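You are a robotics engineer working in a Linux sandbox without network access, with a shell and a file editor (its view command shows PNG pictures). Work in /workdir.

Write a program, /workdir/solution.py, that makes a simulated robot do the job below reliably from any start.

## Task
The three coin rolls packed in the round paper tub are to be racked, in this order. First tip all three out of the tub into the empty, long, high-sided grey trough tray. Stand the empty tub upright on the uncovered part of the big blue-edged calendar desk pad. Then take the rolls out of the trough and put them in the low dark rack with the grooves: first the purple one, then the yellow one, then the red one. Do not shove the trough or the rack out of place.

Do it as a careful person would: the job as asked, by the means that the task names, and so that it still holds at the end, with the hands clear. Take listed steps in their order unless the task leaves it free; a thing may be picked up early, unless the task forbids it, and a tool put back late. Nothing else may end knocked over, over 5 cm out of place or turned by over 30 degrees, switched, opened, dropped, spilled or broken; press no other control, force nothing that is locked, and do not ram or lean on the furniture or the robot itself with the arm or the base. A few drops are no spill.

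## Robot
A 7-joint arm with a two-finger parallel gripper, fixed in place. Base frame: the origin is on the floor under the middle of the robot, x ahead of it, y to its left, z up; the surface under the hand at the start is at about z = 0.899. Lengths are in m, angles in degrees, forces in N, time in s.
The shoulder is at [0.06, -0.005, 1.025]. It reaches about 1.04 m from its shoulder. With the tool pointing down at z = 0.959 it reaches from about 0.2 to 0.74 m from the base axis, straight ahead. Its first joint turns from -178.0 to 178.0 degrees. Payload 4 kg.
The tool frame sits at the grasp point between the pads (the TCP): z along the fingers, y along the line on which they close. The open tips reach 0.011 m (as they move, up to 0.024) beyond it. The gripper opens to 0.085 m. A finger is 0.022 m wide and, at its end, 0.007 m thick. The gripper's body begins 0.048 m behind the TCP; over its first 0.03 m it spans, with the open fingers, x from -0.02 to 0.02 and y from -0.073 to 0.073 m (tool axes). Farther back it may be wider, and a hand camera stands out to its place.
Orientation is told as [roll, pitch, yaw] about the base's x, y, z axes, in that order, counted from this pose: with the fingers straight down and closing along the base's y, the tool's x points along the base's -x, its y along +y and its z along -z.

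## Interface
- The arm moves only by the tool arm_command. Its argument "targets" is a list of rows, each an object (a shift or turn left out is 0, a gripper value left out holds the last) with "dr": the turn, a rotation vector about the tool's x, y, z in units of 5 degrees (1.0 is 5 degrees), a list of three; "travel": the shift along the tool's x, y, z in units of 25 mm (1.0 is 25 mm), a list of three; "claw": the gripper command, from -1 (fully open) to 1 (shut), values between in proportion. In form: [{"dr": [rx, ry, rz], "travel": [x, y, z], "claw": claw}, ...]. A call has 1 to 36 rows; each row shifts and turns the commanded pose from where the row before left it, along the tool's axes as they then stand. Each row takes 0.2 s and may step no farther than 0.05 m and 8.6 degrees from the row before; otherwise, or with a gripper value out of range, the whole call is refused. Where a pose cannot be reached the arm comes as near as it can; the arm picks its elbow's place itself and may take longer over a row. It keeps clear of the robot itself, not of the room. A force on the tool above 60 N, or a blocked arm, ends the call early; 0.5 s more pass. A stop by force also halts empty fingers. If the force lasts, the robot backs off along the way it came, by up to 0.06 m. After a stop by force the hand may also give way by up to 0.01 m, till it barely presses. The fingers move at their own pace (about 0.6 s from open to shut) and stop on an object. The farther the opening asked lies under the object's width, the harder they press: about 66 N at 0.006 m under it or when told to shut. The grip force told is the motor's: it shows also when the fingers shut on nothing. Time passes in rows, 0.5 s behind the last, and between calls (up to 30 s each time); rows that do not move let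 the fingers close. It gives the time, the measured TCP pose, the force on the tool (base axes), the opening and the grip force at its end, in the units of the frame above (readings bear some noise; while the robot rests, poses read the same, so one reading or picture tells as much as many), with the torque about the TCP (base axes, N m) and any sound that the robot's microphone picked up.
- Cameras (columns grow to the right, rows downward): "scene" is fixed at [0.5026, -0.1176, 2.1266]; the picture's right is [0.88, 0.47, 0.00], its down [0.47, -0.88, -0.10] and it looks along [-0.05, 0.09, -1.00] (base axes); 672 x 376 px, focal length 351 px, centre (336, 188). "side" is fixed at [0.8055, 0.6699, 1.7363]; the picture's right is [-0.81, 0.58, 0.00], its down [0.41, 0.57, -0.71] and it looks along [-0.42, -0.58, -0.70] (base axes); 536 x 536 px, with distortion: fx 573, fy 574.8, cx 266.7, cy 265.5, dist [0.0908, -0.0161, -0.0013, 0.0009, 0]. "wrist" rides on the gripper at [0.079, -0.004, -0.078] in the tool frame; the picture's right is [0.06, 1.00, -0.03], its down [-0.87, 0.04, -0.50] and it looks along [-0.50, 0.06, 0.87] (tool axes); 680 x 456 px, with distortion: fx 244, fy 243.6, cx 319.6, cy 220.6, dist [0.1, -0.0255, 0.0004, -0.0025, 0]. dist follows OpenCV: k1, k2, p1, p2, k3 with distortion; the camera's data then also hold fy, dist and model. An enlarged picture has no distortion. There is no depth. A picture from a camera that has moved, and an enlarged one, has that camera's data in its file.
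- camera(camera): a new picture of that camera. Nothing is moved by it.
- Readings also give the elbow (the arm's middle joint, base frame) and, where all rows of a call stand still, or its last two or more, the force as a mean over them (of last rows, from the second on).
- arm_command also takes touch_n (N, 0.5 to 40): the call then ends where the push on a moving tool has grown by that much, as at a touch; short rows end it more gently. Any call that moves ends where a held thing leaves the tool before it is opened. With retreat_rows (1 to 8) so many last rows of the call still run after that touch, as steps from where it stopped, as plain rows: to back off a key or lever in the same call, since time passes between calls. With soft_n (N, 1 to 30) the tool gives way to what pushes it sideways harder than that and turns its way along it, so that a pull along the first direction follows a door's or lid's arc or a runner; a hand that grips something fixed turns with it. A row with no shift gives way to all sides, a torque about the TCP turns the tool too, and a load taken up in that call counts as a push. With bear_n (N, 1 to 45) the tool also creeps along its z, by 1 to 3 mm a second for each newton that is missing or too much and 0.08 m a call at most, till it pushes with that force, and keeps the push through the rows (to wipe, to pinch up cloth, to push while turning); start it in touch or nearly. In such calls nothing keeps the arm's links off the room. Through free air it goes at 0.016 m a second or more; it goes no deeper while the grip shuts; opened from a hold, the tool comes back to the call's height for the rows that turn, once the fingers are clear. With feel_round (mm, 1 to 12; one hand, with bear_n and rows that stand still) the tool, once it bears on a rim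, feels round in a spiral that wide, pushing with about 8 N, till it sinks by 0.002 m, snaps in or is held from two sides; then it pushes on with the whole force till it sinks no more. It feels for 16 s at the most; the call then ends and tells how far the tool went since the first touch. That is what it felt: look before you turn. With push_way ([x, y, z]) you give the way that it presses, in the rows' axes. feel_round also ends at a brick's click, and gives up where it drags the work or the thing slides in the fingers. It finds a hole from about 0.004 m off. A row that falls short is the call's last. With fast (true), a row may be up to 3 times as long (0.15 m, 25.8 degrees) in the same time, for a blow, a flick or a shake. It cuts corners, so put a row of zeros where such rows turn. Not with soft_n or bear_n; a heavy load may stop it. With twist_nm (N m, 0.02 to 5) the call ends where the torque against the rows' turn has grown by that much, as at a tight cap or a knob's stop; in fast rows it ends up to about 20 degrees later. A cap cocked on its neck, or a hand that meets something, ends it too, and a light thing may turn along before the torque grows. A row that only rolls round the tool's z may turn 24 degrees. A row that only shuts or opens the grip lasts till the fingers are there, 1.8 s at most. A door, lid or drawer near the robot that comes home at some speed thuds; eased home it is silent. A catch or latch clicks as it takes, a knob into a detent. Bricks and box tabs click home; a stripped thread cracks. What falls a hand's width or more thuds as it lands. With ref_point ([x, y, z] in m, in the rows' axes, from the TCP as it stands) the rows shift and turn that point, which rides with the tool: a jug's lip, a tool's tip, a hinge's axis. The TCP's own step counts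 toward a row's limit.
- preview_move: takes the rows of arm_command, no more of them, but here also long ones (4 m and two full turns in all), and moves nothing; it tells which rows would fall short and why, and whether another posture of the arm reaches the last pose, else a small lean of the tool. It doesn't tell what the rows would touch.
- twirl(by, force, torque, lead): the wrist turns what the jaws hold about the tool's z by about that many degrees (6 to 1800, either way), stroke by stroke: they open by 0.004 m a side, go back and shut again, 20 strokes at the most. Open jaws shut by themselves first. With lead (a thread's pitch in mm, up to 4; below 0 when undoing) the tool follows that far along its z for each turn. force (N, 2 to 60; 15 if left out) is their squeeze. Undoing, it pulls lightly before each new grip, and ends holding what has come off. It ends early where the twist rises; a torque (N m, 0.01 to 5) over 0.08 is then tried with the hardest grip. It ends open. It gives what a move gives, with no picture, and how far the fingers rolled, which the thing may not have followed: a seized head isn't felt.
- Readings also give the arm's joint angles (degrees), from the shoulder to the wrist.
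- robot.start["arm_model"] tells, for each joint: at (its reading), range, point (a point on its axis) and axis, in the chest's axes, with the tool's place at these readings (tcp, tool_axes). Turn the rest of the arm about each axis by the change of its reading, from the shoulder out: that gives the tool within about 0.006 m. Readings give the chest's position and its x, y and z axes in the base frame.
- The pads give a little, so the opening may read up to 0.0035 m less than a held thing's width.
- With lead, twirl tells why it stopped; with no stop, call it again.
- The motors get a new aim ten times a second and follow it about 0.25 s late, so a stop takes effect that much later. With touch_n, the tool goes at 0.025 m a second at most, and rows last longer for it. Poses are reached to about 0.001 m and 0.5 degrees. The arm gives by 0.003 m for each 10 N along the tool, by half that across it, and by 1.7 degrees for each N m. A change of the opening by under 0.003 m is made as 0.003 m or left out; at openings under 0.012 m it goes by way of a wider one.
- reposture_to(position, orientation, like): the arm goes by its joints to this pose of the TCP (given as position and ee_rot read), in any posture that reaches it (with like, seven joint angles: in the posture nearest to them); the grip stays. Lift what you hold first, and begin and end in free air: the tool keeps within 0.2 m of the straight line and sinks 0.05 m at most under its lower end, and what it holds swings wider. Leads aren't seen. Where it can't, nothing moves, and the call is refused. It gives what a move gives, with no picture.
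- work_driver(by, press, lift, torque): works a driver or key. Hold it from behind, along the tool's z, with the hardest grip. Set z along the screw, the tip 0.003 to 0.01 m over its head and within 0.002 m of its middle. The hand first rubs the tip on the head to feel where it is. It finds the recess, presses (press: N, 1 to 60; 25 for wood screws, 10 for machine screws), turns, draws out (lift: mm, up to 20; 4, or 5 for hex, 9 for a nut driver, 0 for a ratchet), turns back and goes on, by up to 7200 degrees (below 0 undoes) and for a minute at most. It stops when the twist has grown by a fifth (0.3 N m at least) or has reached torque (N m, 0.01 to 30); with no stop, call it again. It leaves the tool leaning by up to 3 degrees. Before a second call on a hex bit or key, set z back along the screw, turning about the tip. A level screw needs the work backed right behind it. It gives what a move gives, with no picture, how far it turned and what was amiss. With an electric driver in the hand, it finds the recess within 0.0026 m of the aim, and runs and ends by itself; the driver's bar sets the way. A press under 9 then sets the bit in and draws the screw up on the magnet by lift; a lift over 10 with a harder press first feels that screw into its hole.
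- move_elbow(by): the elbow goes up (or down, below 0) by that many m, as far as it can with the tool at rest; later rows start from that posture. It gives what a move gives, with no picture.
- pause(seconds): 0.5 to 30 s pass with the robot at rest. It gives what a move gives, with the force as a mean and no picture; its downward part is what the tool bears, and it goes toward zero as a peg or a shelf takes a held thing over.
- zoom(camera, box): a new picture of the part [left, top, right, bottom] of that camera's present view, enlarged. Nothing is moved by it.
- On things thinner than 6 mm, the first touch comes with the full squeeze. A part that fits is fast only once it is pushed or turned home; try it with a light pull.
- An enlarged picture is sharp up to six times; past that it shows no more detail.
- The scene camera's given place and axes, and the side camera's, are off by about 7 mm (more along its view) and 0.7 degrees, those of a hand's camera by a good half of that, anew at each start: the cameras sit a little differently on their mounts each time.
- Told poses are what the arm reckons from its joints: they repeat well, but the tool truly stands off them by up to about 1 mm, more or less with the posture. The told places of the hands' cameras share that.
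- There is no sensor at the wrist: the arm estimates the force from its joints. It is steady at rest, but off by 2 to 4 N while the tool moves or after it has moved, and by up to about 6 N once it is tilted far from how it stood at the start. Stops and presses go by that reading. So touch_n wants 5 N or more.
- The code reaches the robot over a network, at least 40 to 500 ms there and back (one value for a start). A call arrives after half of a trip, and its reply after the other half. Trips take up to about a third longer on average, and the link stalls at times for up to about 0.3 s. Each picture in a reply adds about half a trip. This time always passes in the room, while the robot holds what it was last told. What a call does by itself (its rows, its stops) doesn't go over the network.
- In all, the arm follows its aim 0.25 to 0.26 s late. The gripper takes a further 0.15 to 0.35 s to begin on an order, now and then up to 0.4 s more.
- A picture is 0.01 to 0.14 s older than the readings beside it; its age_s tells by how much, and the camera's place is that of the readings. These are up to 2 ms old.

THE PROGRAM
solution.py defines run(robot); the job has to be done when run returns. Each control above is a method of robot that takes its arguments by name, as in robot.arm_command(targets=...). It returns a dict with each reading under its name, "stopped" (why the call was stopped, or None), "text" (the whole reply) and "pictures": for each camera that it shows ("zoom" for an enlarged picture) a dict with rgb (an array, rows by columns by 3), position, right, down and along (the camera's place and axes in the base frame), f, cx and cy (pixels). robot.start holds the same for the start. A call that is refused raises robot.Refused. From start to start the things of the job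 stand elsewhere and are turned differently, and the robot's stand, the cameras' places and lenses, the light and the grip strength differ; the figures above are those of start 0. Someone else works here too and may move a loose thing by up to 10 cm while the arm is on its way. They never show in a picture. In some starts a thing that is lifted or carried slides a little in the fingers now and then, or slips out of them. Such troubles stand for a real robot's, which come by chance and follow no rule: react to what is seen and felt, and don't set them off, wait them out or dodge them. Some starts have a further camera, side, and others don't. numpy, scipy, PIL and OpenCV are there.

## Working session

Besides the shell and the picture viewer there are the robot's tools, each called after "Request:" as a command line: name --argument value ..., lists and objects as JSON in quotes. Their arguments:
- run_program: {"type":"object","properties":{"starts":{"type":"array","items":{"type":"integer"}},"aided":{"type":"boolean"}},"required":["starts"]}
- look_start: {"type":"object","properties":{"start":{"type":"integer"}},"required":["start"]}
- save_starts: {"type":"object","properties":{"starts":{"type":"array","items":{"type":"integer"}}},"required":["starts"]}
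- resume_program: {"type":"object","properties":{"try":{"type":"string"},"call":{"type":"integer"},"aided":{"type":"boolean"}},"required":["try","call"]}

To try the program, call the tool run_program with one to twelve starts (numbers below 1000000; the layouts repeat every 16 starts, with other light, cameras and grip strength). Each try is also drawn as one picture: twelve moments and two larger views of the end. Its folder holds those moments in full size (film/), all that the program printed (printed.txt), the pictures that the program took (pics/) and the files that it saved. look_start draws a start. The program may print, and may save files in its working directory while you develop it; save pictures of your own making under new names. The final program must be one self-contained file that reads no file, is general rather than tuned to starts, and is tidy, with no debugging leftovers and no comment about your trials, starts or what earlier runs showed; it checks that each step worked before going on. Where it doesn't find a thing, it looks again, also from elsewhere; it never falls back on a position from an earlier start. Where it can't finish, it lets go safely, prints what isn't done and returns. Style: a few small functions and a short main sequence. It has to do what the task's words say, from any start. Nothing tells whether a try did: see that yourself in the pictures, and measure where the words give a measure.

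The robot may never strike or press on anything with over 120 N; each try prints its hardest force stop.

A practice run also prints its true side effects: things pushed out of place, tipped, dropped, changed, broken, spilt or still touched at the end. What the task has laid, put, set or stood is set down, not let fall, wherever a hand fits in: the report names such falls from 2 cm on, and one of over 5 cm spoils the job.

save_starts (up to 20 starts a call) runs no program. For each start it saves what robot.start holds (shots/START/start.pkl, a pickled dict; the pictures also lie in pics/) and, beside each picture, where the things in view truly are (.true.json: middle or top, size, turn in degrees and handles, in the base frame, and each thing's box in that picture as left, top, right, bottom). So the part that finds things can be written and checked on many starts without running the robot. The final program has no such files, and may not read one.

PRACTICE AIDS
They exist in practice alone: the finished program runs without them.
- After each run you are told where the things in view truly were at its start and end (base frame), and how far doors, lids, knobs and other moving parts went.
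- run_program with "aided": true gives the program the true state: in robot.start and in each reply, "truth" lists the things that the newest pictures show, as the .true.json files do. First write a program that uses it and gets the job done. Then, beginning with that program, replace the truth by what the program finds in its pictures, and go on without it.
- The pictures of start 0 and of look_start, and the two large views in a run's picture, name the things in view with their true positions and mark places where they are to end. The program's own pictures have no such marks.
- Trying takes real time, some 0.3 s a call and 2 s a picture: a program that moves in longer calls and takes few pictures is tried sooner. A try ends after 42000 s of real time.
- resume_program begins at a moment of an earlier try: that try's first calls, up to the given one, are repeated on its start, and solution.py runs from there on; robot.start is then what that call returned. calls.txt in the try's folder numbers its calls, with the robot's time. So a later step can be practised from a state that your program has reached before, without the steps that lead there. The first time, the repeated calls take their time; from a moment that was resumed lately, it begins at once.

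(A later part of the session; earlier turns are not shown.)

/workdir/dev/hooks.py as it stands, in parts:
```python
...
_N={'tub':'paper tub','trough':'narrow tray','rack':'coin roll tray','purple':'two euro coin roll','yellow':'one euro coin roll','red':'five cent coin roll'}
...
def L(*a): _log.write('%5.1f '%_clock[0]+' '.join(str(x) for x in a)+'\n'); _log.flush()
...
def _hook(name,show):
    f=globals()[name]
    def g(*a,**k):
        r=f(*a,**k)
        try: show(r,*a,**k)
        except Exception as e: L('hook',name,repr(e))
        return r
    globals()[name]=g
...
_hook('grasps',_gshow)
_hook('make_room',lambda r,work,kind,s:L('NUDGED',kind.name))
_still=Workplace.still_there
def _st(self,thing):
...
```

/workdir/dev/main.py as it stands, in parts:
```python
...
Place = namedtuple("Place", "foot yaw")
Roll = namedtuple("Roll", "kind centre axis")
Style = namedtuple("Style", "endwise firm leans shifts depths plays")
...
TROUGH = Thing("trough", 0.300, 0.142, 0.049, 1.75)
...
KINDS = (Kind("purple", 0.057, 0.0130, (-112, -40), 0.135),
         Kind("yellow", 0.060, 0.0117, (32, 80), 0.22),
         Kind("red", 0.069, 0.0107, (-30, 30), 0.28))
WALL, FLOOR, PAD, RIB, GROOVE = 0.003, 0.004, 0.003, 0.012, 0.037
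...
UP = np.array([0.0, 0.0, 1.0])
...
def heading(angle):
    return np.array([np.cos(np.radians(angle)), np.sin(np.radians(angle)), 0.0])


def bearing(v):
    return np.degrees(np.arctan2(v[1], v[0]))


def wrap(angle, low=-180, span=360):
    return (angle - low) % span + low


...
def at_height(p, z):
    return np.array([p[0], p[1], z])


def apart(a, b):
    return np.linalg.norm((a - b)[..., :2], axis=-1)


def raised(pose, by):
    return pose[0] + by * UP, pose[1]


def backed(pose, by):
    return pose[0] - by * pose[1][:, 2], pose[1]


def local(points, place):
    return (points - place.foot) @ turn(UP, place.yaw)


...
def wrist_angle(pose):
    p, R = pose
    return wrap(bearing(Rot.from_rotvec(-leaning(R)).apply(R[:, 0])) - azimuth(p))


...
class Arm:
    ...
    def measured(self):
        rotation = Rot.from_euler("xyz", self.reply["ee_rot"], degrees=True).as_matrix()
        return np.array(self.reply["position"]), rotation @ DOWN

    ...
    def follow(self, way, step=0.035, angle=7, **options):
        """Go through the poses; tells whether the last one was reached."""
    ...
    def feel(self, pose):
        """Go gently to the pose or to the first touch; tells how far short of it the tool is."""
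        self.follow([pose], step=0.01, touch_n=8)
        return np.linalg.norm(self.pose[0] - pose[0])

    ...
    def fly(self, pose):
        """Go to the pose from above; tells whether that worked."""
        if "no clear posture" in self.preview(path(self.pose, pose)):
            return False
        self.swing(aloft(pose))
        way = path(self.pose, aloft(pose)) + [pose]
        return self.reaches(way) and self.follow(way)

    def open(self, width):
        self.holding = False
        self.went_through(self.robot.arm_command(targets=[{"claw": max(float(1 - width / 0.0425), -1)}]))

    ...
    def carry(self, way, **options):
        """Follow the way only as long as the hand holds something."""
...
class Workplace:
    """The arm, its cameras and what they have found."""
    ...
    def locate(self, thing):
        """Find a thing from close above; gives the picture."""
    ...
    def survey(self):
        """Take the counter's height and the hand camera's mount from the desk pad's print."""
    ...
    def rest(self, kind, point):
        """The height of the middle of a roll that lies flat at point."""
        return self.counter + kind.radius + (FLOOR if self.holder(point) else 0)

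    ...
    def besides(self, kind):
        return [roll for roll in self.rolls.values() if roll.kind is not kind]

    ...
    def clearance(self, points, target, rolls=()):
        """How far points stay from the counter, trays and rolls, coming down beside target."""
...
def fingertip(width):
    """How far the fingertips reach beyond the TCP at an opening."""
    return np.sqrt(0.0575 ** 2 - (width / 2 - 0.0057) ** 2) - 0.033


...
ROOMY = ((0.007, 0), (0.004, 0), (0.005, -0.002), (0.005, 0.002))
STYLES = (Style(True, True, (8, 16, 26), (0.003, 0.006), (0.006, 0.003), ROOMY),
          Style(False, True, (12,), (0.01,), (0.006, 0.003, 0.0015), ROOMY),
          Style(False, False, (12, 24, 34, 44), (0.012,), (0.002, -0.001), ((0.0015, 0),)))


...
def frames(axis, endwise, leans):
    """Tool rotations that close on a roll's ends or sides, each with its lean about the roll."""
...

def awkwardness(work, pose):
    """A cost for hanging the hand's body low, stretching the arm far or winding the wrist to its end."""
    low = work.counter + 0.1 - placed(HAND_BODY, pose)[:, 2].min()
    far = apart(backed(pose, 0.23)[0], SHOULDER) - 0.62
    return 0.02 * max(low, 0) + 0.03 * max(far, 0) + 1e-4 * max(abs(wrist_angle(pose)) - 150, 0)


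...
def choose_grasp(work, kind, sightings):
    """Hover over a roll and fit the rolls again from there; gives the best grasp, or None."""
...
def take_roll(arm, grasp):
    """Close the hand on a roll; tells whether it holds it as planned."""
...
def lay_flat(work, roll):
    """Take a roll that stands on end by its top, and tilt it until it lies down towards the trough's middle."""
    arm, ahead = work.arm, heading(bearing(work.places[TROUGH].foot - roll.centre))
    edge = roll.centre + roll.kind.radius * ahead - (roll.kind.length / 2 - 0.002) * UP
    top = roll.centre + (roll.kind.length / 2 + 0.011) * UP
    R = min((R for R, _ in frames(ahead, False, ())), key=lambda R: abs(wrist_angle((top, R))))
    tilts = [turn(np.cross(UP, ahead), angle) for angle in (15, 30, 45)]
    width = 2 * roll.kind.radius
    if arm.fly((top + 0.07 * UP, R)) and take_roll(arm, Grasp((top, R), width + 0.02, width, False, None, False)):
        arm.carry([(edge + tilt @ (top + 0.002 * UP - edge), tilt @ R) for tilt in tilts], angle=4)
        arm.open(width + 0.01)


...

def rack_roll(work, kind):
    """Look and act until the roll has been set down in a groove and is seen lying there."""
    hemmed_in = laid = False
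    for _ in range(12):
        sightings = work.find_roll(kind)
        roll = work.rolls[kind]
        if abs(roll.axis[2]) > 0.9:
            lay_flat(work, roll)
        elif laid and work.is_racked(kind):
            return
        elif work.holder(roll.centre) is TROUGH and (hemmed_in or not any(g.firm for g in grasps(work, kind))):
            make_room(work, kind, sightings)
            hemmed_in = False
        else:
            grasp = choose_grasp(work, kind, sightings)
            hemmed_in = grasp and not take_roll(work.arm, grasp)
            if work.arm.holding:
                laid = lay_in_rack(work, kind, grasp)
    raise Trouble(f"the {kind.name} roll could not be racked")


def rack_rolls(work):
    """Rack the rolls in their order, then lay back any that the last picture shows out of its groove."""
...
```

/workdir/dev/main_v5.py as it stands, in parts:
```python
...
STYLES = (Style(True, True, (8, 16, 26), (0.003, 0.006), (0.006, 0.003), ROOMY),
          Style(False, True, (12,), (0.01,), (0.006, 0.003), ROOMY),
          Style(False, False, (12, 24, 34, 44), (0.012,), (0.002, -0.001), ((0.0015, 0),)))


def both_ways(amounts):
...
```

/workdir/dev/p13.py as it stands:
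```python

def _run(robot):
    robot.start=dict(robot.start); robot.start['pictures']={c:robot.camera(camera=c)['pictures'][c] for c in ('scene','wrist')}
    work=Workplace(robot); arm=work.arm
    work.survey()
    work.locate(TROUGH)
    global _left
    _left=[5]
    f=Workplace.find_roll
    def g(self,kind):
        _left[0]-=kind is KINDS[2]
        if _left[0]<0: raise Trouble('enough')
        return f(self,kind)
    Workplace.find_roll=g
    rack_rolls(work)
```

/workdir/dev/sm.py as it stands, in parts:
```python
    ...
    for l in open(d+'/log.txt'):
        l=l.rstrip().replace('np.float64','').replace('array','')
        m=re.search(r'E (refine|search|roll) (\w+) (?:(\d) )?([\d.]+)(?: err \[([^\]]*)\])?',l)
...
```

```bash
cd /workdir; grep -n "def nudge\|def make_room\|def free\|def roll_out\|def roll_away" dev/*.py; for v in 1 2 3; do echo "--- v$v"; awk '/^def (nudge|make_room)/{f=1} f&&/^def /&&!/nudge|make_room/{f=0} f' dev/main_v$v.py; done; grep -l "TIP" runs/*/log.txt | wc -l; for f in $(grep -l "TIP" runs/0[3-4]*/log.txt); do echo $f $(grep "TIP" $f | sed 's/.*grasps \(\w*\).*held.*, \([0-9.]*\) *\]).*lean \([0-9]*\).*/\1:\2:\3/' | uniq | tr '\n' ' ') nudges $(grep -c "NUDGED [a-z]" $f) moved $(grep -c "moved trough" $f); done
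```

```text
dev/main.py:951:def make_room(work, kind, sightings):
dev/main_v10.py:951:def make_room(work, kind, sightings):
dev/main_v2.py:760:def make_room(work, kind):
dev/main_v3.py:759:def make_room(work, kind):
dev/main_v4.py:858:def make_room(work, kind, sightings):
dev/main_v5.py:919:def make_room(work, kind, sightings):
dev/main_v6.py:932:def make_room(work, kind, sightings):
dev/main_v7.py:945:def make_room(work, kind, sightings):
dev/main_v8.py:945:def make_room(work, kind, sightings):
dev/main_v9.py:951:def make_room(work, kind, sightings):
--- v1
--- v2
def make_room(work, kind):
    """Press lightly on a roll in the trough and draw it lengthwise, to make room round the wanted one."""
    arm, options = work.arm, []
    for roll, stroke in itertools.product(work.rolls.values(), (-0.022, -0.011, 0.011, 0.022)):
        moved = roll._replace(centre=roll.centre + stroke * roll.axis)
        nose = moved.centre + np.sign(stroke) * roll.kind.length / 2 * roll.axis
        if (work.holder(roll.centre) is TROUGH
                and work.clearance(nose[None], roll.centre, besides(roll.kind, work.rolls)) > 0.004):
            room = sum(np.exp(g.gap / 0.003) for g in all_grasps(work, kind, {**work.rolls, roll.kind: moved}))
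            options.append((room, roll, stroke))
    if not options:
        return
    _, roll, stroke = max(options, key=lambda option: option[0])
    along = heading(bearing(roll.axis))
    top = roll.centre + (roll.kind.radius + fingertip(0)) * UP
    press = max(((top + aside * R[:, 1], R) for R, _ in frames(along, False, (0,)) for aside in (0, -0.004, 0.004)),
                key=lambda pose: min(work.clearance(placed(fingers(0), pose), top), 0.003) - awkwardness(work, pose))
    arm.grip(0)
    if arm.fly(raised(press, 0.08)) and arm.follow([raised(press, 0.045)]):
        arm.feel(raised(press, -0.003))
        arm.follow([(arm.pose[0] + stroke * along, arm.pose[1])], step=0.004, bear_n=6)
        arm.pose = arm.measured()


--- v3
def make_room(work, kind):
    """Roll the wanted roll, or the last one in its way, towards the trough's middle under the fingertips."""
    arm, roll = work.arm, work.rolls[kind]
    ahead = heading(bearing(roll.axis) + 90)
    ahead *= np.sign(ahead @ (work.places[TROUGH].foot - roll.centre))
    for other in sorted(work.besides(kind), key=lambda other: other.centre @ ahead):
        if 0 < (other.centre - roll.centre) @ ahead < 0.042 and apart(other.centre, roll.centre) < 0.065:
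            roll = other
    top, options = roll.centre + (roll.kind.radius + fingertip(0)) * UP, []
    for R, _ in frames(heading(bearing(roll.axis)), True, (0,)):
        forward = R[:, 0] * np.sign(R[:, 0] @ ahead)
        for behind in (0.006, 0.003, 0, -0.003):
            pose = top - behind * forward, R
            gap = work.clearance(placed(fingers(0), pose), top, work.besides(roll.kind))
            options.append((min(gap, 0.001) + 0.1 * behind - awkwardness(work, pose), (pose, forward, behind)))
    pose, forward, behind = best_first(options)[0]
    arm.grip(0)
    if arm.fly(raised(pose, 0.08)) and arm.follow([raised(pose, 0.045)]):
        arm.feel(raised(pose, -0.006))
        pressed = arm.pose[0] - 0.001 * UP
        rolled = pressed + 2 * (behind + 0.006) * forward
        arm.follow([(p, pose[1]) for p in (pressed, rolled, rolled + 0.012 * (forward + UP))], step=0.007)


16
runs/030_start45/log.txt yellow:22.2:24 red:29.3:42 nudges 13 moved 1
runs/031_start45/log.txt red:25.3:44 nudges 1 moved 0
runs/032_start53/log.txt yellow:25.2:44 nudges 1 moved 0
runs/035_start64/log.txt 156.8 E grasps yellow 8 ('TIP', 'open 3', 'held', array([-12. , 0. , 25.2]), 'lean 44', 'wrist 33') in trough [('p', [-372, 50, 17], 72), ('y', [-136, 26, 16], 90), ('r', [-75, 30, 15], 64)] 163.6 E grasps yellow 8 ('TIP', 'open 3', 'held', array([-12. , 0. , 25.2]), 'lean 44', 'wrist 33') in trough [('p', [-372, 50, 17], 72), ('y', [-136, 26, 16], 89), ('r', [-76, 30, 15], 65)] nudges 2 moved 1
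runs/035_start70/log.txt yellow:25.2:34 nudges 1 moved 0
runs/036_start72/log.txt red:25.3:44 nudges 1 moved 0
runs/036_start73/log.txt red:25.3:44 nudges 1 moved 0
runs/036_start77/log.txt red:25.3:44 nudges 1 moved 0
runs/036_start81/log.txt yellow:22.2:24 nudges 1 moved 0
runs/037_start85/log.txt yellow:25.2:44 yellow:22.2:44 yellow:25.2:44 nudges 5 moved 2
runs/037_start86/log.txt yellow:22.2:0 nudges 0 moved 1
runs/040_start73/log.txt red:25.3:44 nudges 3 moved 0
runs/041_start73/log.txt red:25.3:44 nudges 1 moved 0
runs/043_start147/log.txt yellow:25.2:44 yellow:25.2:34 nudges 2 moved 3
```

```bash
cd /workdir && grep -v "E search\|picture\|repost\|E roll\|E refine" runs/030_start45/log.txt | sed 's/ q \[[^]]*\]//; s/np.float64//g; s/array//g' | cut -c1-200 | uniq | awk '/grasps red/{n++} n>=1&&n<=4' | head -60; grep "grasps red" runs/030_start45/log.txt | sed "s/.*('r'//" | uniq | head -20; awk '/^def (nudge|make_room)/{f=1} f&&/^def /&&!/nudge|make_room/{f=0} f' runs/030_start45/solution.py; for r in 037_start85 043_start147 035_start64 040_start73; do echo $r; grep "moved trough\|NUDGED\|left the\|calib" runs/$r/log.txt | sed 's/ q \[[^]]*\]//'| cut -c1-150; done
```

```text
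201.1 E grasps red 8 ('TIP', 'open 2', 'held', ([ 0. ,  0. , 29.3]), 'lean 42', 'wrist 28') in trough [('p', [-372, -5, 17], 79), ('y', [-446, 10, 16], 80), ('r', [-134, -33, 15], 97)]
204.3   #91 arm_co 1 [0.3774, -0.0448, 1.0696] w 0.0699 g 0 F [-0.7, 0.5, -1.2] 
208.1 E grasps red 8 ('TIP', 'open 2', 'held', ([ 0. ,  0. , 29.3]), 'lean 42', 'wrist 28') in trough [('p', [-372, -5, 17], 79), ('y', [-446, 10, 16], 80), ('r', [-133, -32, 15], 97)]
210.2   #94 arm_co 1 [0.4653, -0.1134, 1.0131] w 0.0235 g 0 F [1.5, -1.3, -2.8] 
211.4   #95 arm_co 2 [0.4655, -0.1134, 0.9774] w 0.0239 g 0 F [2.1, -1.7, 0.2] 
214.5   #96 arm_co 7 [0.4703, -0.1536, 0.9319] w 0.0235 g 0 F [3.7, -1.1, -0.5] 
215.9     moved trough [0.439, -0.039, 0.921] -> [0.439, -0.046, 0.921] yaw 1.0 tilt 0
215.9   #97 arm_co 1 [0.4703, -0.1532, 0.932] w 0.0 g 21 F [2.0, -0.6, -1.7] 
217.4   #98 arm_co 1 [0.4702, -0.1533, 0.9321] w 0.0229 g 0 F [2.2, -1.1, -1.7] 
217.4 NUDGED red
219.0   #99 arm_co 4 [0.4701, -0.1525, 1.0065] w 0.0229 g 0 F [1.2, -3.6, -2.2] 
222.6 E grasps red 0 None in trough [('p', [-363, -3, 17], 78), ('y', [-437, 13, 16], 80), ('r', [-137, -33, 15], 90)]
222.6 NUDGED red
225.3 E grasps red 0 None in trough [('p', [-363, -4, 17], 78), ('y', [-438, 12, 16], 80), ('r', [-138, -33, 15], 90)]
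225.3 NUDGED red
, [-134, -33, 15], 97)]
, [-133, -32, 15], 97)]
, [-137, -33, 15], 90)]
, [-138, -33, 15], 90)]
, [-137, -33, 15], 90)]
, [-139, -33, 15], 90)]
, [-137, -33, 15], 90)]
def make_room(work, kind, sightings):
    """Shift a hemmed-in roll, or the last one in its way, towards the middle of the trough."""
    arm, roll, middle = work.arm, work.rolls[kind], work.places[TROUGH].foot
    ahead = heading(bearing(roll.axis) + 90)
    ahead *= np.sign(ahead @ (middle - roll.centre))
    for other in sorted(work.besides(kind), key=lambda other: other.centre @ ahead):
        if 0 < (other.centre - roll.centre) @ ahead < 0.045 and apart(other.centre, roll.centre) < 0.065:
            roll = other
    grasp = choose_grasp(work, roll.kind, sightings)
    if grasp and take_roll(arm, grasp):
        p, R = arm.pose
        shift = 0.022 * ahead + np.clip(roll.axis @ (middle - p), -0.025, 0.025) * at_height(roll.axis, 0)
        arm.carry([(p + 0.002 * UP + share * shift, R) for share in (0.1, 1)], step=0.008)
        arm.set_down(p[2], grasp.opening)
        arm.follow([backed(arm.pose, 0.02)])


037_start85
 22.0 E calib (np.float64(0.2), array([ 0.4, -0.3, -0.1, -0. , -0. , -0. ]))
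 74.6 NUDGED DROP stand_tub 1 1 0.5
 98.3   #48 arm_co 8 [0.4827, 0.4166, 1.0243] w 0.0 g 26 F [-0.9, -1.0, -0.1] STOP stopped in row 8: the held thing left the tool; the commanded pose 
214.1 NUDGED yellow
238.4 NUDGED yellow
258.0 NUDGED yellow
275.0 NUDGED yellow
295.1     moved trough [0.4, -0.092, 0.92] -> [0.403, -0.089, 0.92] yaw -177.0 tilt 0
297.8     moved trough [0.404, -0.091, 0.92] -> [0.403, -0.081, 0.92] yaw -176.0 tilt 0
298.6 NUDGED yellow
355.9 NUDGED DROP carry_over_groove 3 1 0.6
383.9   #236 arm_co 5 [0.4209, -0.2896, 0.9873] w 0.0562 g 3 F [-0.4, 1.1, 0.3] STOP stopped in row 5: the held thing left the tool; the commanded pos
043_start147
 27.7 E calib (np.float64(-0.4), array([-1.9, -4.7,  5.3,  0.2, -0.1,  0.1]))
 76.6 NUDGED DROP empty_tub 1 1 1
130.5     moved trough [0.481, -0.081, 0.927] -> [0.483, -0.085, 0.927] yaw -6.0 tilt 0
240.7     moved trough [0.485, -0.086, 0.927] -> [0.479, -0.081, 0.927] yaw -9.0 tilt 0
245.4     moved trough [0.477, -0.081, 0.927] -> [0.471, -0.08, 0.927] yaw -11.0 tilt 0
245.4 NUDGED yellow
275.8 NUDGED yellow
307.1 NUDGED DROP carry_over_groove 2 1 0.9
397.5 NUDGED DROP carry_over_groove 4 1 0.8
035_start64
 17.0 E calib (np.float64(-0.0), array([-1.5, -3.1, -5.3,  0.4, -0.1, -0.1]))
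151.0     moved trough [0.403, -0.001, 0.924] -> [0.396, -0.001, 0.924] yaw 15.0 tilt 0
153.8 NUDGED yellow
177.0 NUDGED yellow
040_start73
 33.6 E calib (np.float64(0.6), array([-1.1, -2. , -0.4, -0. ,  0.1,  0. ]))
253.1 NUDGED red
271.5 NUDGED red
289.8 NUDGED red
```

```bash
cd /workdir && for d in runs/02[2-9]*; do if grep -q "under the fingertips" $d/solution.py 2>/dev/null && grep -q "NUDGED" $d/log.txt 2>/dev/null; then echo == $d; grep -v "E search\|picture\|repost\|E roll\|E refine" $d/log.txt | sed 's/ q \[[^]]*\]//; s/np.float64//g; s/array//g' | cut -c1-190 | uniq | grep -B5 -A2 "NUDGED" | grep -v "^--" | head -24; grep "E grasps" $d/log.txt | sed "s/.*grasps \(\w*\).*in trough/\1/" | uniq | head -8; fi; done | head -120; ls -d runs/02[2-9]*
```

```text
== runs/025_start45
164.1 E grasps purple 0 None in trough [('p', [-72, 37, 17], 66), ('y', [-103, 35, 16], 73), ('r', [-129, 32, 15], 75)]
166.7   #61 arm_co 1 [0.3776, -0.0427, 1.07] w 0.0 g 20 F [0.6, -1.3, 0.0] 
174.6   #63 arm_co 2 [0.3993, -0.1175, 0.9954] w 0.0 g 21 F [-0.3, -0.5, 0.5] 
177.6   #64 arm_co 6 [0.3994, -0.1174, 0.9503] w 0.0 g 21 F [1.5, 0.2, 1.9] STOP stopped in row 6: the force on the tool changed by as much as was asked; the commanded pose now lies on the r
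180.0   #65 arm_co 8 [0.4146, -0.0851, 0.9613] w 0.0 g 20 F [0.1, -3.7, -2.8] 
180.0 NUDGED purple
181.4   #66 arm_co 3 [0.4146, -0.0845, 1.0074] w 0.0 g 21 F [0.8, -3.8, -1.8] 
188.4 E grasps purple 0 None in trough [('p', [-72, 37, 17], 67), ('y', [-103, 35, 16], 73), ('r', [-129, 32, 15], 75)]
190.6   #69 arm_co 1 [0.378, -0.0443, 1.07] w 0.0 g 21 F [-0.3, -2.2, 0.0] 
198.3   #71 arm_co 2 [0.3999, -0.1178, 0.9949] w 0.0 g 21 F [0.4, -2.0, 0.7] 
201.3   #72 arm_co 6 [0.3997, -0.1181, 0.9502] w 0.0 g 16 F [-1.5, 0.2, 2.0] STOP stopped in row 6: the force on the tool changed by as much as was asked; the commanded pose now lies on the 
203.7   #73 arm_co 8 [0.4142, -0.084, 0.9616] w 0.0 g 21 F [0.4, -2.7, -0.4] 
203.7 NUDGED purple
205.1   #74 arm_co 3 [0.4142, -0.0845, 1.0071] w 0.0 g 21 F [0.9, -0.8, -1.0] 
211.9 E grasps purple 34 ('side', 'open 10', 'held', ([ 0.,  0., 21.]), 'lean 12', 'wrist -11') in trough [('p', [-61, 32, 17], 64), ('y', [-102, 36, 16], 73), ('r', [-129, 32, 15], 75)]
241.4 E grasps yellow 0 None in trough [('p', [-368, -9, 17], 79), ('y', [-104, 36, 16], 72), ('r', [-130, 32, 15], 75)]
244.1   #94 arm_co 1 [0.3784, -0.0446, 1.0697] w 0.0 g 21 F [0.2, -2.6, -0.6] 
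251.0   #96 arm_co 1 [0.402, -0.1486, 0.9929] w 0.0 g 21 F [-0.6, -1.8, 2.0] 
254.1   #97 arm_co 6 [0.4027, -0.1478, 0.9476] w 0.0 g 21 F [-0.5, -2.3, 0.3] STOP stopped in row 6: the force on the tool changed by as much as was asked; the commanded pose now lies on the
256.4   #98 arm_co 8 [0.4131, -0.1136, 0.9583] w 0.0 g 21 F [0.8, -3.5, -1.0] 
256.4 NUDGED yellow
257.8   #99 arm_co 3 [0.4131, -0.1136, 1.0073] w 0.0 g 21 F [-0.3, 0.9, -0.4] 
264.0 E grasps yellow 0 None in trough [('p', [-367, -9, 17], 80), ('y', [-97, 34, 16], 72), ('r', [-128, 32, 15], 74)]
266.1   #102 arm_co 1 [0.378, -0.0438, 1.07] w 0.0 g 21 F [0.2, -0.5, -0.4] 
purple [('p', [-72, 37, 17], 66), ('y', [-103, 35, 16], 73), ('r', [-129, 32, 15], 75)]
purple [('p', [-72, 37, 17], 67), ('y', [-103, 35, 16], 73), ('r', [-129, 32, 15], 75)]
purple [('p', [-61, 32, 17], 64), ('y', [-102, 36, 16], 73), ('r', [-129, 32, 15], 75)]
purple [('p', [-61, 32, 17], 65), ('y', [-102, 36, 16], 72), ('r', [-128, 32, 15], 74)]
yellow [('p', [-368, -9, 17], 79), ('y', [-104, 36, 16], 72), ('r', [-130, 32, 15], 75)]
yellow [('p', [-367, -9, 17], 80), ('y', [-97, 34, 16], 72), ('r', [-128, 32, 15], 74)]
yellow [('p', [-367, -9, 17], 80), ('y', [-90, 31, 16], 71), ('r', [-128, 31, 15], 75)]
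yellow [('p', [-367, -9, 17], 80), ('y', [-90, 31, 16], 72), ('r', [-128, 32, 15], 74)]
== runs/025_start47
141.7 E grasps yellow 0 None in trough [('p', [-371, 97, 17], 104), ('y', [-138, 0, 16], 92), ('r', [-114, 0, 15], 91)]
144.5   #64 arm_co 1 [0.4272, -0.0581, 1.067] w 0.0 g 46 F [-0.2, -0.4, 0.2] 
150.2   #66 arm_co 1 [0.4931, -0.1697, 0.9863] w 0.0 g 46 F [-1.4, 1.5, 2.0] 
153.4   #67 arm_co 6 [0.4928, -0.1701, 0.94] w 0.0 g 52 F [-1.6, -0.4, 1.3] STOP stopped in row 6: the force on the tool changed by as much as was asked; the commanded pose now lies on the r
155.5   #68 arm_co 7 [0.4911, -0.1396, 0.9511] w 0.0 g 46 F [-1.1, 0.1, -0.6] 
155.5 NUDGED yellow
156.8   #69 arm_co 3 [0.4905, -0.1391, 1.0012] w 0.0 g 46 F [0.0, -0.1, -0.9] 
161.8 E grasps yellow 86 ('end', 'open 14', 'held', ([ 6. ,  0. , 13.1]), 'lean 0', 'wrist -62') in trough [('p', [-371, 97, 17], 104), ('y', [-137, 0, 16], 92), ('r', [-95, 0, 15], 91)]
purple [('p', [-40, 3, 17], 86), ('y', [-138, 0, 16], 92), ('r', [-113, 0, 15], 91)]
purple [('p', [-40, 3, 17], 86), ('y', [-136, 0, 16], 91), ('r', [-113, 0, 15], 91)]
yellow [('p', [-371, 97, 17], 104), ('y', [-138, 0, 16], 92), ('r', [-114, 0, 15], 91)]
yellow [('p', [-371, 97, 17], 104), ('y', [-137, 0, 16], 92), ('r', [-95, 0, 15], 91)]
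yellow [('p', [-371, 97, 17], 104), ('y', [-136, 0, 16], 91), ('r', [-94, 1, 15], 91)]
red [('p', [-371, 97, 17], 105), ('y', [-401, 89, 16], 105), ('r', [-95, 0, 15], 91)]
red [('p', [-371, 97, 17], 105), ('y', [-401, 89, 16], 105), ('r', [-95, 1, 15], 91)]
runs/022_start125
runs/022_start33
runs/022_start35
runs/022_start36
runs/022_start37
runs/022_start38
runs/022_start39
runs/022_start40
runs/022_start41
runs/022_start43
runs/022_start45
runs/022_start47
runs/023_start45
runs/024_start37
runs/024_start44
runs/024_start45
runs/024_start47
runs/025_start37
runs/025_start45
runs/025_start47
runs/026_start45
runs/027_start45
runs/028_start45
runs/029_start45
```

```bash
cd /workdir && cat > dev/p14.py <<'E'

def _setup(robot):
    robot.start=dict(robot.start); robot.start['pictures']={c:robot.camera(camera=c)['pictures'][c] for c in ('scene','wrist')}
    work=Workplace(robot); arm=work.arm
    z=work.counter=_T['narrow tray']['foot_top_z'][0]
    def true(kind):
        work.places[TROUGH]=Place(at_height(_T['narrow tray']['centre'],z),_T['narrow tray']['yaw']+90)
        t=_T[_N[kind.name]]; return Roll(kind,at_height(t['centre'],z+FLOOR+kind.radius),heading(t['yaw']))
    def show(kind,tag=''):
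        r=true(kind); tr=work.places[TROUGH]
        L('P',tag,'trough',np.round(1000*tr.foot[:2]).astype(int).tolist(),'roll',np.round(1000*local(r.centre,tr)[:2]).astype(int).tolist(),round(wrap(bearing(r.axis)-tr.yaw,0,180)),'spin',_T[_N[kind.name]]['tilt'],'tcp',1000*local(arm.measured()[0],tr),'F',arm.reply['wrist_force'],'w',arm.reply['grip_width'],'g',arm.reply['grasp_force'])
    return work,arm,true,show
def _run(robot):
    work,arm,true,show=_setup(robot); kind=KINDS[2]
    for rep in range(2):
        roll=true(kind); show(kind,'start')
        ahead=heading(bearing(roll.axis)+90); ahead*=np.sign(ahead@(work.places[TROUGH].foot-roll.centre))
        top=roll.centre+(kind.radius+fingertip(0.015))*UP+0.002*ahead
        R=min((R for R,_ in frames(roll.axis,True,())),key=lambda R:abs(wrist_angle((top,R))))
        arm.open(0.015); arm.fly((top+0.05*UP,R)); robot.camera(camera='wrist')
        arm.feel((top-0.004*UP,R)); show(kind,'touch')
        p=arm.pose[0]
        for i in range(1,9):
            arm.follow([(p+0.003*i*ahead,R)]); show(kind,i)
        arm.follow([raised(arm.pose,0.015)],step=0.005); show(kind,'up')
E
cat dev/main.py dev/hooks.py dev/p14.py > solution.py
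```

```text
(no output)
```

Request:
resume_program --try "049_start310001" --call 223 --aided true

```text
start 310001: the program ran to its end; ended at 350 s after 36 calls; force stops 0; side effects: one euro coin roll was let fall 4 cm into its place; picture: runs/051_start310001/film.png
truly, at the start (base frame, m): paper tub middle [0.531, 0.15, 0.933], turned -77.0 degrees; narrow tray middle [0.468, -0.068, 0.922], turned -7.0 degrees; desk pad top [0.536, 0.336, 0.901], turned -94.0 degrees; two euro coin roll middle [0.545, 0.153, 0.915], turned 103.0 degrees; coin roll tray middle [0.393, -0.59, 0.907], turned 98.0 degrees; one euro coin roll middle [0.518, 0.147, 0.914], turned 103.0 degrees; five cent coin roll middle [0.53, 0.15, 0.933], turned -77.0 degrees; player card middle [0.601, -0.083, 0.946], turned -88.0 degrees; player card middle [0.637, -0.082, 0.946], turned -88.0 degrees; zero key middle [0.599, -0.179, 0.917], slid to -0.0 (shut 0.0, open 0.002); ok key middle [0.646, 0.041, 0.931], slid to -0.0 (shut 0.0, open 0.002); player card middle [0.673, -0.081, 0.946], turned -88.0 degrees; comma key middle [0.597, -0.206, 0.917], slid to -0.0 (shut 0.0, open 0.002); one key middle [0.625, -0.181, 0.917], slid to -0.0 (shut 0.0, open 0.002); equals key middle [0.595, -0.234, 0.917], slid to -0.0 (shut 0.0, open 0.002); pay out key middle [0.65, 0.092, 0.931], slid to -0.0 (shut 0.0, open 0.002)
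truly, at the end (base frame, m): paper tub middle [0.573, 0.361, 0.936], turned -130.0 degrees; narrow tray middle [0.469, -0.082, 0.922], turned -8.0 degrees; desk pad top [0.536, 0.336, 0.901], turned -94.0 degrees; two euro coin roll middle [0.385, -0.574, 0.915], turned 11.0 degrees; coin roll tray middle [0.386, -0.589, 0.907], turned 100.0 degrees; one euro coin roll middle [0.443, -0.147, 0.914], turned -6.0 degrees; five cent coin roll middle [0.427, -0.191, 0.913], turned 172.0 degrees; zero key middle [0.599, -0.179, 0.917], slid to -0.0 (shut 0.0, open 0.002); comma key middle [0.597, -0.206, 0.917], slid to -0.0 (shut 0.0, open 0.002); equals key middle [0.595, -0.234, 0.917], slid to -0.0 (shut 0.0, open 0.002); plus key middle [0.593, -0.262, 0.917], slid to -0.0 (shut 0.0, open 0.002); player card middle [0.601, -0.083, 0.946], turned -88.0 degrees; one key middle [0.625, -0.181, 0.917], slid to -0.0 (shut 0.0, open 0.002); two key middle [0.623, -0.208, 0.917], slid to -0.0 (shut 0.0, open 0.002); three key middle [0.621, -0.236, 0.917], slid to -0.0 (shut 0.0, open 0.002); minus key middle [0.619, -0.264, 0.917], slid to -0.0 (shut 0.0, open 0.002)
truly, parts that move: zero key slides from 0 (shut) to 2 (open) mm: -0 at the start, -0 to -0 on the way, -0 at the end; ok key slides from 0 (shut) to 2 (open) mm: -0 at the start, -0 to -0 on the way, -0 at the end; comma key slides from 0 (shut) to 2 (open) mm: -0 at the start, -0 to -0 on the way, -0 at the end; one key slides from 0 (shut) to 2 (open) mm: -0 at the start, -0 to -0 on the way, -0 at the end; equals key slides from 0 (shut) to 2 (open) mm: -0 at the start, -0 to -0 on the way, -0 at the end; pay out key slides from 0 (shut) to 2 (open) mm: -0 at the start, -0 to -0 on the way, -0 at the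 end; two key slides from 0 (shut) to 2 (open) mm: -0 at the start, -0 to -0 on the way, -0 at the end; plus key slides from 0 (shut) to 2 (open) mm: -0 at the start, -0 to -0 on the way, -0 at the end
```

```bash
cd /workdir && cp dev/main.py solution.py; grep " P \|CRASH" runs/051*/log.txt | cut -c1-200
```

```text
313.6 P start trough [468, -82] roll [-136, 25] 90 spin 0 tcp [  2.6  47.  165.7] F [-1.2, -2.4, -1.6] w 0.0708 g 0.1
326.0 P touch trough [468, -82] roll [-136, 25] 90 spin 0 tcp [-133.9   25.7   49.4] F [-2.0, 0.0, 4.8] w 0.0148 g 0.6
326.8 P 1 trough [468, -82] roll [-135, 25] 90 spin 5 tcp [-132.    25.7   50.1] F [-2.2, -2.6, 5.2] w 0.0148 g 0.5
327.6 P 2 trough [469, -82] roll [-134, 27] 90 spin 13 tcp [-128.9   26.9   50.3] F [-3.3, -1.6, 7.1] w 0.0148 g 0.6
328.4 P 3 trough [469, -82] roll [-131, 27] 90 spin 26 tcp [-124.2   26.5   49.9] F [-2.6, -0.1, 6.5] w 0.0148 g 0.6
329.2 P 4 trough [469, -82] roll [-130, 27] 90 spin 30 tcp [-122.5   26.7   49.6] F [-2.3, -2.7, 4.6] w 0.0148 g 0.1
330.0 P 5 trough [469, -82] roll [-129, 26] 90 spin 35 tcp [-120.7   26.7   50. ] F [-2.8, -3.1, 5.8] w 0.0148 g 0.6
330.8 P 6 trough [469, -82] roll [-128, 26] 90 spin 45 tcp [-117.1   26.7   50.3] F [-1.7, -1.8, 5.5] w 0.0148 g 0.4
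331.7 P 7 trough [469, -82] roll [-125, 27] 90 spin 56 tcp [-112.5   26.6   49.9] F [-2.2, -0.9, 6.7] w 0.0148 g 0.1
332.5 P 8 trough [469, -82] roll [-125, 27] 90 spin 62 tcp [-110.7   26.7   49.6] F [-1.9, -2.5, 5.4] w 0.0148 g 0.4
334.0 P up trough [469, -82] roll [-124, 27] 90 spin 64 tcp [-109.5   27.    61.9] F [-1.4, -1.0, -2.4] w 0.0148 g 0.2
334.0 P start trough [469, -82] roll [-124, 27] 90 spin 64 tcp [-109.5   27.    61.9] F [-1.4, -1.0, -2.4] w 0.0148 g 0.2
342.1 P touch trough [469, -82] roll [-125, 27] 90 spin 59 tcp [-122.1   26.7   49.7] F [-1.7, 0.4, 5.2] w 0.0148 g 0.3
342.9 P 1 trough [469, -82] roll [-125, 27] 90 spin 61 tcp [-121.6   26.9   49.7] F [-1.8, -2.9, 5.0] w 0.0148 g 0.0
343.7 P 2 trough [469, -82] roll [-123, 26] 90 spin 70 tcp [-118.1   27.1   50.3] F [-3.0, -2.7, 6.8] w 0.0148 g 0.7
344.5 P 3 trough [469, -82] roll [-121, 26] 90 spin 81 tcp [-113.9   26.7   50.1] F [-1.9, -1.7, 6.0] w 0.0148 g 0.9
345.3 P 4 trough [469, -82] roll [-119, 27] 90 spin 90 tcp [-110.4   26.8   49.6] F [-1.6, -1.7, 5.2] w 0.0148 g 1.1
346.1 P 5 trough [469, -82] roll [-119, 27] 90 spin 92 tcp [-109.5   26.8   49.7] F [-1.5, -5.1, 4.1] w 0.0148 g 0.1
346.9 P 6 trough [469, -82] roll [-117, 26] 90 spin 102 tcp [-106.1   26.9   50.2] F [-2.1, -3.3, 5.7] w 0.0148 g 0.1
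347.7 P 7 trough [469, -82] roll [-115, 26] 90 spin 113 tcp [-101.6   26.4   49.9] F [-1.7, -1.0, 5.3] w 0.0148 g 0.2
348.5 P 8 trough [469, -82] roll [-114, 26] 90 spin 120 tcp [-99.   26.8  49.4] F [-2.7, -1.8, 4.4] w 0.0148 g 0.2
349.9 P up trough [469, -82] roll [-114, 26] 90 spin 120 tcp [-98.7  27.   61.5] F [-1.6, -1.3, -3.4] w 0.0148 g 0.0
```

```bash
cd /workdir && python - <<'E'
s=open('dev/main.py').read()
old=s[s.index('def make_room('):s.index('def rack_roll(')]
new='''def free_strokes(work, roll, ahead):
    """For how many strokes, three at most, a roll that lies on the floor has a clear way ahead."""
    kind, centre, axis = roll
    if centre[2] > work.rest(kind, centre) + 0.004:
        return 0
    front = centre + kind.radius * ahead + np.outer(np.linspace(-0.5, 0.5, 7), kind.length * axis)
    gaps = [work.clearance(front + count * STROKE / 2 * ahead, centre, work.besides(kind)) for count in (1, 2, 3)]
    return int(np.sum(np.minimum.accumulate(gaps) > -0.006))


def roll_along(arm, roll, ahead, strokes):
    """Stroke a roll's top with the fingertips, so that it rolls ahead by half of each stroke."""
    press = roll.centre + (roll.kind.radius + fingertip(0.015) - 0.005) * UP + 0.002 * ahead
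    R = least_wound(press, frames(np.cross(ahead, UP), True, ()))
    arm.open(0.015)
    if not arm.fly((press + 0.055 * UP + 0.008 * ahead, R)):
        return
    for _ in range(strokes):
        if arm.feel((press, R)) > 0.009:
            return
        end, press = arm.pose[0] + STROKE * ahead, press + 0.4 * STROKE * ahead
        arm.follow([(p, R) for p in (end, end + 0.009 * UP, press + 0.013 * UP)], step=0.005)


def lift_along(work, roll, ahead, sightings):
    """Take a roll with the fingertips, just off the floor, and set it down ahead and nearer the middle."""
    arm, grasp = work.arm, choose_grasp(work, roll.kind, sightings)
    if grasp and take_roll(arm, grasp):
        p, R = arm.pose
        inward = np.clip(roll.axis @ (work.places[TROUGH].foot - p), -0.025, 0.025)
        shift = 0.022 * ahead + inward * at_height(roll.axis, 0)
        if arm.carry([(p + 0.005 * UP + share * shift, R) for share in (0.1, 1)], step=0.008):
            arm.feel((p + shift, R))
        arm.open(arm.reply["grip_width"] + 0.004)
        arm.follow([backed(arm.pose, 0.02)])


def make_room(work, kind, sightings):
    """Shift a hemmed-in roll, or the last one in its way, towards the middle of the trough."""
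    roll = work.rolls[kind]
    ahead = inwards(work, roll)
    for other in sorted(work.besides(kind), key=lambda other: other.centre @ ahead):
        if 0 < (other.centre - roll.centre) @ ahead < 0.06 and apart(other.centre, roll.centre) < 0.07:
            roll = other
    across = heading(wrap(bearing(roll.axis) + 90, bearing(ahead) - 90, 180))
    strokes = free_strokes(work, roll, across)
    if strokes > 1:
        roll_along(work.arm, roll, across, strokes)
    else:
        lift_along(work, roll, ahead, sightings)


'''.replace("ahead = inwards(work, roll)","ahead = rolling_way(roll, work.places[TROUGH].foot - roll.centre)").replace("across = heading(wrap(bearing(roll.axis) + 90, bearing(ahead) - 90, 180))","across = rolling_way(roll, ahead)")
new='''def rolling_way(roll, towards):
    """The level direction across a roll that is nearer to towards."""
    return heading(wrap(bearing(roll.axis) + 90, bearing(towards) - 90, 180))


'''+new
s=s.replace(old,new)
s=s.replace('''          Style(False, True, (12,), (0.01,), (0.006, 0.003, 0.0015), ROOMY),
          Style(False, False, (12, 24, 34, 44), (0.012,), (0.002, -0.001), ((0.0015, 0),)))
''','''          Style(False, True, (12,), (0.01,), (0.006, 0.003), ROOMY),
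          Style(False, False, (12, 24), (0.012,), (0.0035, 0.002), ((0.004, 0), (0.0015, 0))))
STROKE = 0.02
''')
s=s.replace('''def awkwardness(work, pose):''','''def least_wound(position, choices):
    """Of the frames, the rotation that keeps the wrist nearest the middle of its range."""
    return min((R for R, _ in choices), key=lambda R: abs(wrist_angle((position, R))))


def awkwardness(work, pose):''')
s=s.replace("R = min((R for R, _ in frames(ahead, False, ())), key=lambda R: abs(wrist_angle((top, R))))","R = least_wound(top, frames(ahead, False, ()))")
open('dev/main.py','w').write(s)
h=open('dev/hooks.py').read()
h=h.replace("_still=Workplace.still_there","""_hook('roll_along',lambda r,arm,roll,ahead,n:L('NUDGED rolled',roll.kind.name,n))
_hook('lift_along',lambda r,work,roll,ahead,s:L('NUDGED lifted',roll.kind.name))
_still=Workplace.still_there""").replace("_hook('make_room',lambda r,work,kind,s:L('NUDGED',kind.name))\n","")
open('dev/hooks.py','w').write(h)
E
cat > dev/p13.py <<'E'

def _run(robot):
    robot.start=dict(robot.start); robot.start['pictures']={c:robot.camera(camera=c)['pictures'][c] for c in ('scene','wrist')}
    work=Workplace(robot); arm=work.arm
    work.survey()
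    work.locate(TROUGH)
    rack_rolls(work)
E
cat dev/main.py dev/hooks.py dev/p13.py > solution.py
```

```text
(no output)
```

Request:
resume_program --try "049_start310001" --call 140 --aided true

```text
start 310001: the program ran to its end; ended at 799 s after 377 calls; force stops 0; side effects: none; picture: runs/052_start310001/film.png
truly, at the start (base frame, m): paper tub middle [0.531, 0.15, 0.933], turned -77.0 degrees; narrow tray middle [0.468, -0.068, 0.922], turned -7.0 degrees; desk pad top [0.536, 0.336, 0.901], turned -94.0 degrees; two euro coin roll middle [0.545, 0.153, 0.915], turned 103.0 degrees; coin roll tray middle [0.393, -0.59, 0.907], turned 98.0 degrees; one euro coin roll middle [0.518, 0.147, 0.914], turned 103.0 degrees; five cent coin roll middle [0.53, 0.15, 0.933], turned -77.0 degrees; player card middle [0.601, -0.083, 0.946], turned -88.0 degrees; player card middle [0.637, -0.082, 0.946], turned -88.0 degrees; zero key middle [0.599, -0.179, 0.917], slid to -0.0 (shut 0.0, open 0.002); ok key middle [0.646, 0.041, 0.931], slid to -0.0 (shut 0.0, open 0.002); player card middle [0.673, -0.081, 0.946], turned -88.0 degrees; comma key middle [0.597, -0.206, 0.917], slid to -0.0 (shut 0.0, open 0.002); one key middle [0.625, -0.181, 0.917], slid to -0.0 (shut 0.0, open 0.002); equals key middle [0.595, -0.234, 0.917], slid to -0.0 (shut 0.0, open 0.002); pay out key middle [0.65, 0.092, 0.931], slid to -0.0 (shut 0.0, open 0.002)
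truly, at the end (base frame, m): paper tub middle [0.573, 0.361, 0.936], turned -130.0 degrees; narrow tray middle [0.469, -0.071, 0.922], turned -7.0 degrees; desk pad top [0.536, 0.336, 0.901], turned -94.0 degrees; two euro coin roll middle [0.392, -0.569, 0.915], turned 8.0 degrees; coin roll tray middle [0.393, -0.59, 0.907], turned 98.0 degrees; one euro coin roll middle [0.383, -0.502, 0.914], turned 7.0 degrees; five cent coin roll middle [0.425, -0.198, 0.913], turned 173.0 degrees; zero key middle [0.599, -0.179, 0.917], slid to -0.0 (shut 0.0, open 0.002); comma key middle [0.597, -0.206, 0.917], slid to -0.0 (shut 0.0, open 0.002); equals key middle [0.595, -0.234, 0.917], slid to -0.0 (shut 0.0, open 0.002); plus key middle [0.593, -0.262, 0.917], slid to -0.0 (shut 0.0, open 0.002); player card middle [0.601, -0.083, 0.946], turned -88.0 degrees; one key middle [0.625, -0.181, 0.917], slid to -0.0 (shut 0.0, open 0.002); two key middle [0.623, -0.208, 0.917], slid to -0.0 (shut 0.0, open 0.002); three key middle [0.621, -0.236, 0.917], slid to -0.0 (shut 0.0, open 0.002); minus key middle [0.619, -0.264, 0.917], slid to -0.0 (shut 0.0, open 0.002)
truly, parts that move: zero key slides from 0 (shut) to 2 (open) mm: -0 at the start, -0 to -0 on the way, -0 at the end; ok key slides from 0 (shut) to 2 (open) mm: -0 at the start, -0 to -0 on the way, -0 at the end; comma key slides from 0 (shut) to 2 (open) mm: -0 at the start, -0 to -0 on the way, -0 at the end; one key slides from 0 (shut) to 2 (open) mm: -0 at the start, -0 to -0 on the way, -0 at the end; equals key slides from 0 (shut) to 2 (open) mm: -0 at the start, -0 to -0 on the way, -0 at the end; pay out key slides from 0 (shut) to 2 (open) mm: -0 at the start, -0 to -0 on the way, -0 at the end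; two key slides from 0 (shut) to 2 (open) mm: -0 at the start, -0 to -0 on the way, -0 at the end; plus five key slides from 0 (shut) to 2 (open) mm: -0 at the start, -0 to -0 on the way, -0 at the end
```

```bash
cd /workdir && cp dev/main_v10.py solution.py; python dev/sm.py 052; grep "E grasps" runs/052*/log.txt | sed 's/np.float64//g; s/array//g' | cut -c1-230 | uniq
```

```text
== 052_start310001
278.3 E grasps purple 452 (end, open 14, held, ([ 6. , 0. , 13.8]), lean 8, wrist -23) in trough [(y, [-107, 24, 16], 90), (r, [-138, 25, 15], 91), (p, [-514, 5, 17], 105)]
326.0 E grasps yellow 72 (TIP, open 8, held, ([ 0. , 0. , 22.2]), lean 24, wrist 16) in trough [(y, [-107, 25, 16], 90), (r, [-138, 26, 15], 90), (p, [-506, 7, 17], 105)]
350.1 NUDGED rolled yellow 3
381.7 NUDGED rolled yellow 3
431.1 E grasps red 0 None in trough [(y, [-440, 23, 16], 105), (r, [-138, 25, 15], 91), (p, [-505, 5, 17], 105)]
454.0 NUDGED rolled red 3
462.6 E grasps red 0 None in trough [(y, [-439, 23, 16], 105), (r, [-137, 25, 15], 91), (p, [-505, 5, 17], 105)]
484.8 NUDGED rolled red 3
493.4 E grasps red 0 None in trough [(y, [-439, 26, 16], 104), (r, [-138, 26, 15], 90), (p, [-505, 8, 17], 105)]
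516.5 NUDGED rolled red 3
525.1 E grasps red 0 None in trough [(y, [-439, 24, 16], 105), (r, [-138, 25, 15], 91), (p, [-505, 6, 17], 105)]
547.9 NUDGED rolled red 3
556.5 E grasps red 0 None in trough [(y, [-439, 26, 16], 104), (r, [-138, 26, 15], 91), (p, [-505, 8, 17], 105)]
578.9 NUDGED rolled red 3
587.9 E grasps red 0 None in trough [(y, [-439, 26, 16], 104), (r, [-138, 26, 15], 90), (p, [-505, 8, 17], 105)]
610.5 NUDGED rolled red 3
619.2 E grasps red 0 None in trough [(y, [-438, 25, 16], 104), (r, [-132, 25, 15], 91), (p, [-504, 7, 17], 105)]
642.1 NUDGED rolled red 3
650.8 E grasps red 0 None in trough [(y, [-439, 26, 16], 104), (r, [-133, 26, 15], 91), (p, [-505, 9, 17], 105)]
673.5 NUDGED rolled red 3
705.1 NUDGED rolled red 3
736.6 NUDGED rolled red 3
745.5 E grasps red 0 None in trough [(y, [-439, 30, 16], 104), (r, [-133, 27, 15], 90), (p, [-505, 12, 17], 105)]
768.2 NUDGED rolled red 3
776.8 E grasps red 0 None in trough [(y, [-439, 26, 16], 104), (r, [-133, 25, 15], 91), (p, [-505, 8, 17], 105)]
799.4 NUDGED rolled red 3
799.4 CRASH File "solution.py", line 1150, in run | File "solution.py", line 1162, in _run | File "solution.py", line 1039, in rack_rolls | File "solution.py", line 1032, in rack_roll
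799.4 real 451 grip 88 tilts refused 0 previews 0 {'trough': (2.6, 0.79), 'rack': (2.0, 0.95), 'roll1': (0.9, 0.94), 'roll2': (0.7, 0.97)}
278.3 E grasps purple 452 ('end', 'open 14', 'held', ([ 6. ,  0. , 13.8]), 'lean 8', 'wrist -23') in trough [('y', [-107, 24, 16], 90), ('r', [-138, 25, 15], 91), ('p', [-514, 5, 17], 105)]
290.1 E grasps purple 456 ('end', 'open 14', 'held', ([ 6. ,  0. , 13.8]), 'lean 8', 'wrist -23') in trough [('y', [-107, 24, 16], 90), ('r', [-138, 25, 15], 91), ('p', [-514, 6, 17], 105)]
326.0 E grasps yellow 72 ('TIP', 'open 8', 'held', ([ 0. ,  0. , 22.2]), 'lean 24', 'wrist 16') in trough [('y', [-107, 25, 16], 90), ('r', [-138, 26, 15], 90), ('p', [-506, 7, 17], 105)]
358.9 E grasps yellow 72 ('TIP', 'open 8', 'held', ([ 0. ,  0. , 22.2]), 'lean 24', 'wrist 16') in trough [('y', [-106, 26, 16], 90), ('r', [-137, 28, 15], 90), ('p', [-505, 13, 17], 104)]
390.6 E grasps yellow 36 ('side', 'open 8', 'held', ([ 0. ,  0. , 21.2]), 'lean 12', 'wrist 16') in trough [('y', [-100, 24, 16], 90), ('r', [-137, 26, 15], 90), ('p', [-505, 8, 17], 105)]
397.8 E grasps yellow 48 ('side', 'open 8', 'held', ([ 0. ,  0. , 21.2]), 'lean 12', 'wrist 16') in trough [('y', [-100, 24, 16], 90), ('r', [-138, 26, 15], 90), ('p', [-505, 8, 17], 105)]
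431.1 E grasps red 0 None in trough [('y', [-440, 23, 16], 105), ('r', [-138, 25, 15], 91), ('p', [-505, 5, 17], 105)]
462.6 E grasps red 0 None in trough [('y', [-439, 23, 16], 105), ('r', [-137, 25, 15], 91), ('p', [-505, 5, 17], 105)]
493.4 E grasps red 0 None in trough [('y', [-439, 26, 16], 104), ('r', [-138, 26, 15], 90), ('p', [-505, 8, 17], 105)]
525.1 E grasps red 0 None in trough [('y', [-439, 24, 16], 105), ('r', [-138, 25, 15], 91), ('p', [-505, 6, 17], 105)]
556.5 E grasps red 0 None in trough [('y', [-439, 26, 16], 104), ('r', [-138, 26, 15], 91), ('p', [-505, 8, 17], 105)]
587.9 E grasps red 0 None in trough [('y', [-439, 26, 16], 104), ('r', [-138, 26, 15], 90), ('p', [-505, 8, 17], 105)]
619.2 E grasps red 0 None in trough [('y', [-438, 25, 16], 104), ('r', [-132, 25, 15], 91), ('p', [-504, 7, 17], 105)]
650.8 E grasps red 0 None in trough [('y', [-439, 26, 16], 104), ('r', [-133, 26, 15], 91), ('p', [-505, 9, 17], 105)]
682.2 E grasps red 48 ('TIP', 'open 3', 'held', ([ 0. ,  0. , 22.3]), 'lean 24', 'wrist 19') in trough [('y', [-439, 26, 16], 104), ('r', [-127, 25, 15], 91), ('p', [-505, 8, 17], 105)]
713.8 E grasps red 50 ('TIP', 'open 3', 'held', ([ 0. ,  0. , 22.3]), 'lean 24', 'wrist 19') in trough [('y', [-439, 26, 16], 104), ('r', [-126, 25, 15], 91), ('p', [-505, 8, 17], 105)]
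745.5 E grasps red 0 None in trough [('y', [-439, 30, 16], 104), ('r', [-133, 27, 15], 90), ('p', [-505, 12, 17], 105)]
776.8 E grasps red 0 None in trough [('y', [-439, 26, 16], 104), ('r', [-133, 25, 15], 91), ('p', [-505, 8, 17], 105)]
```

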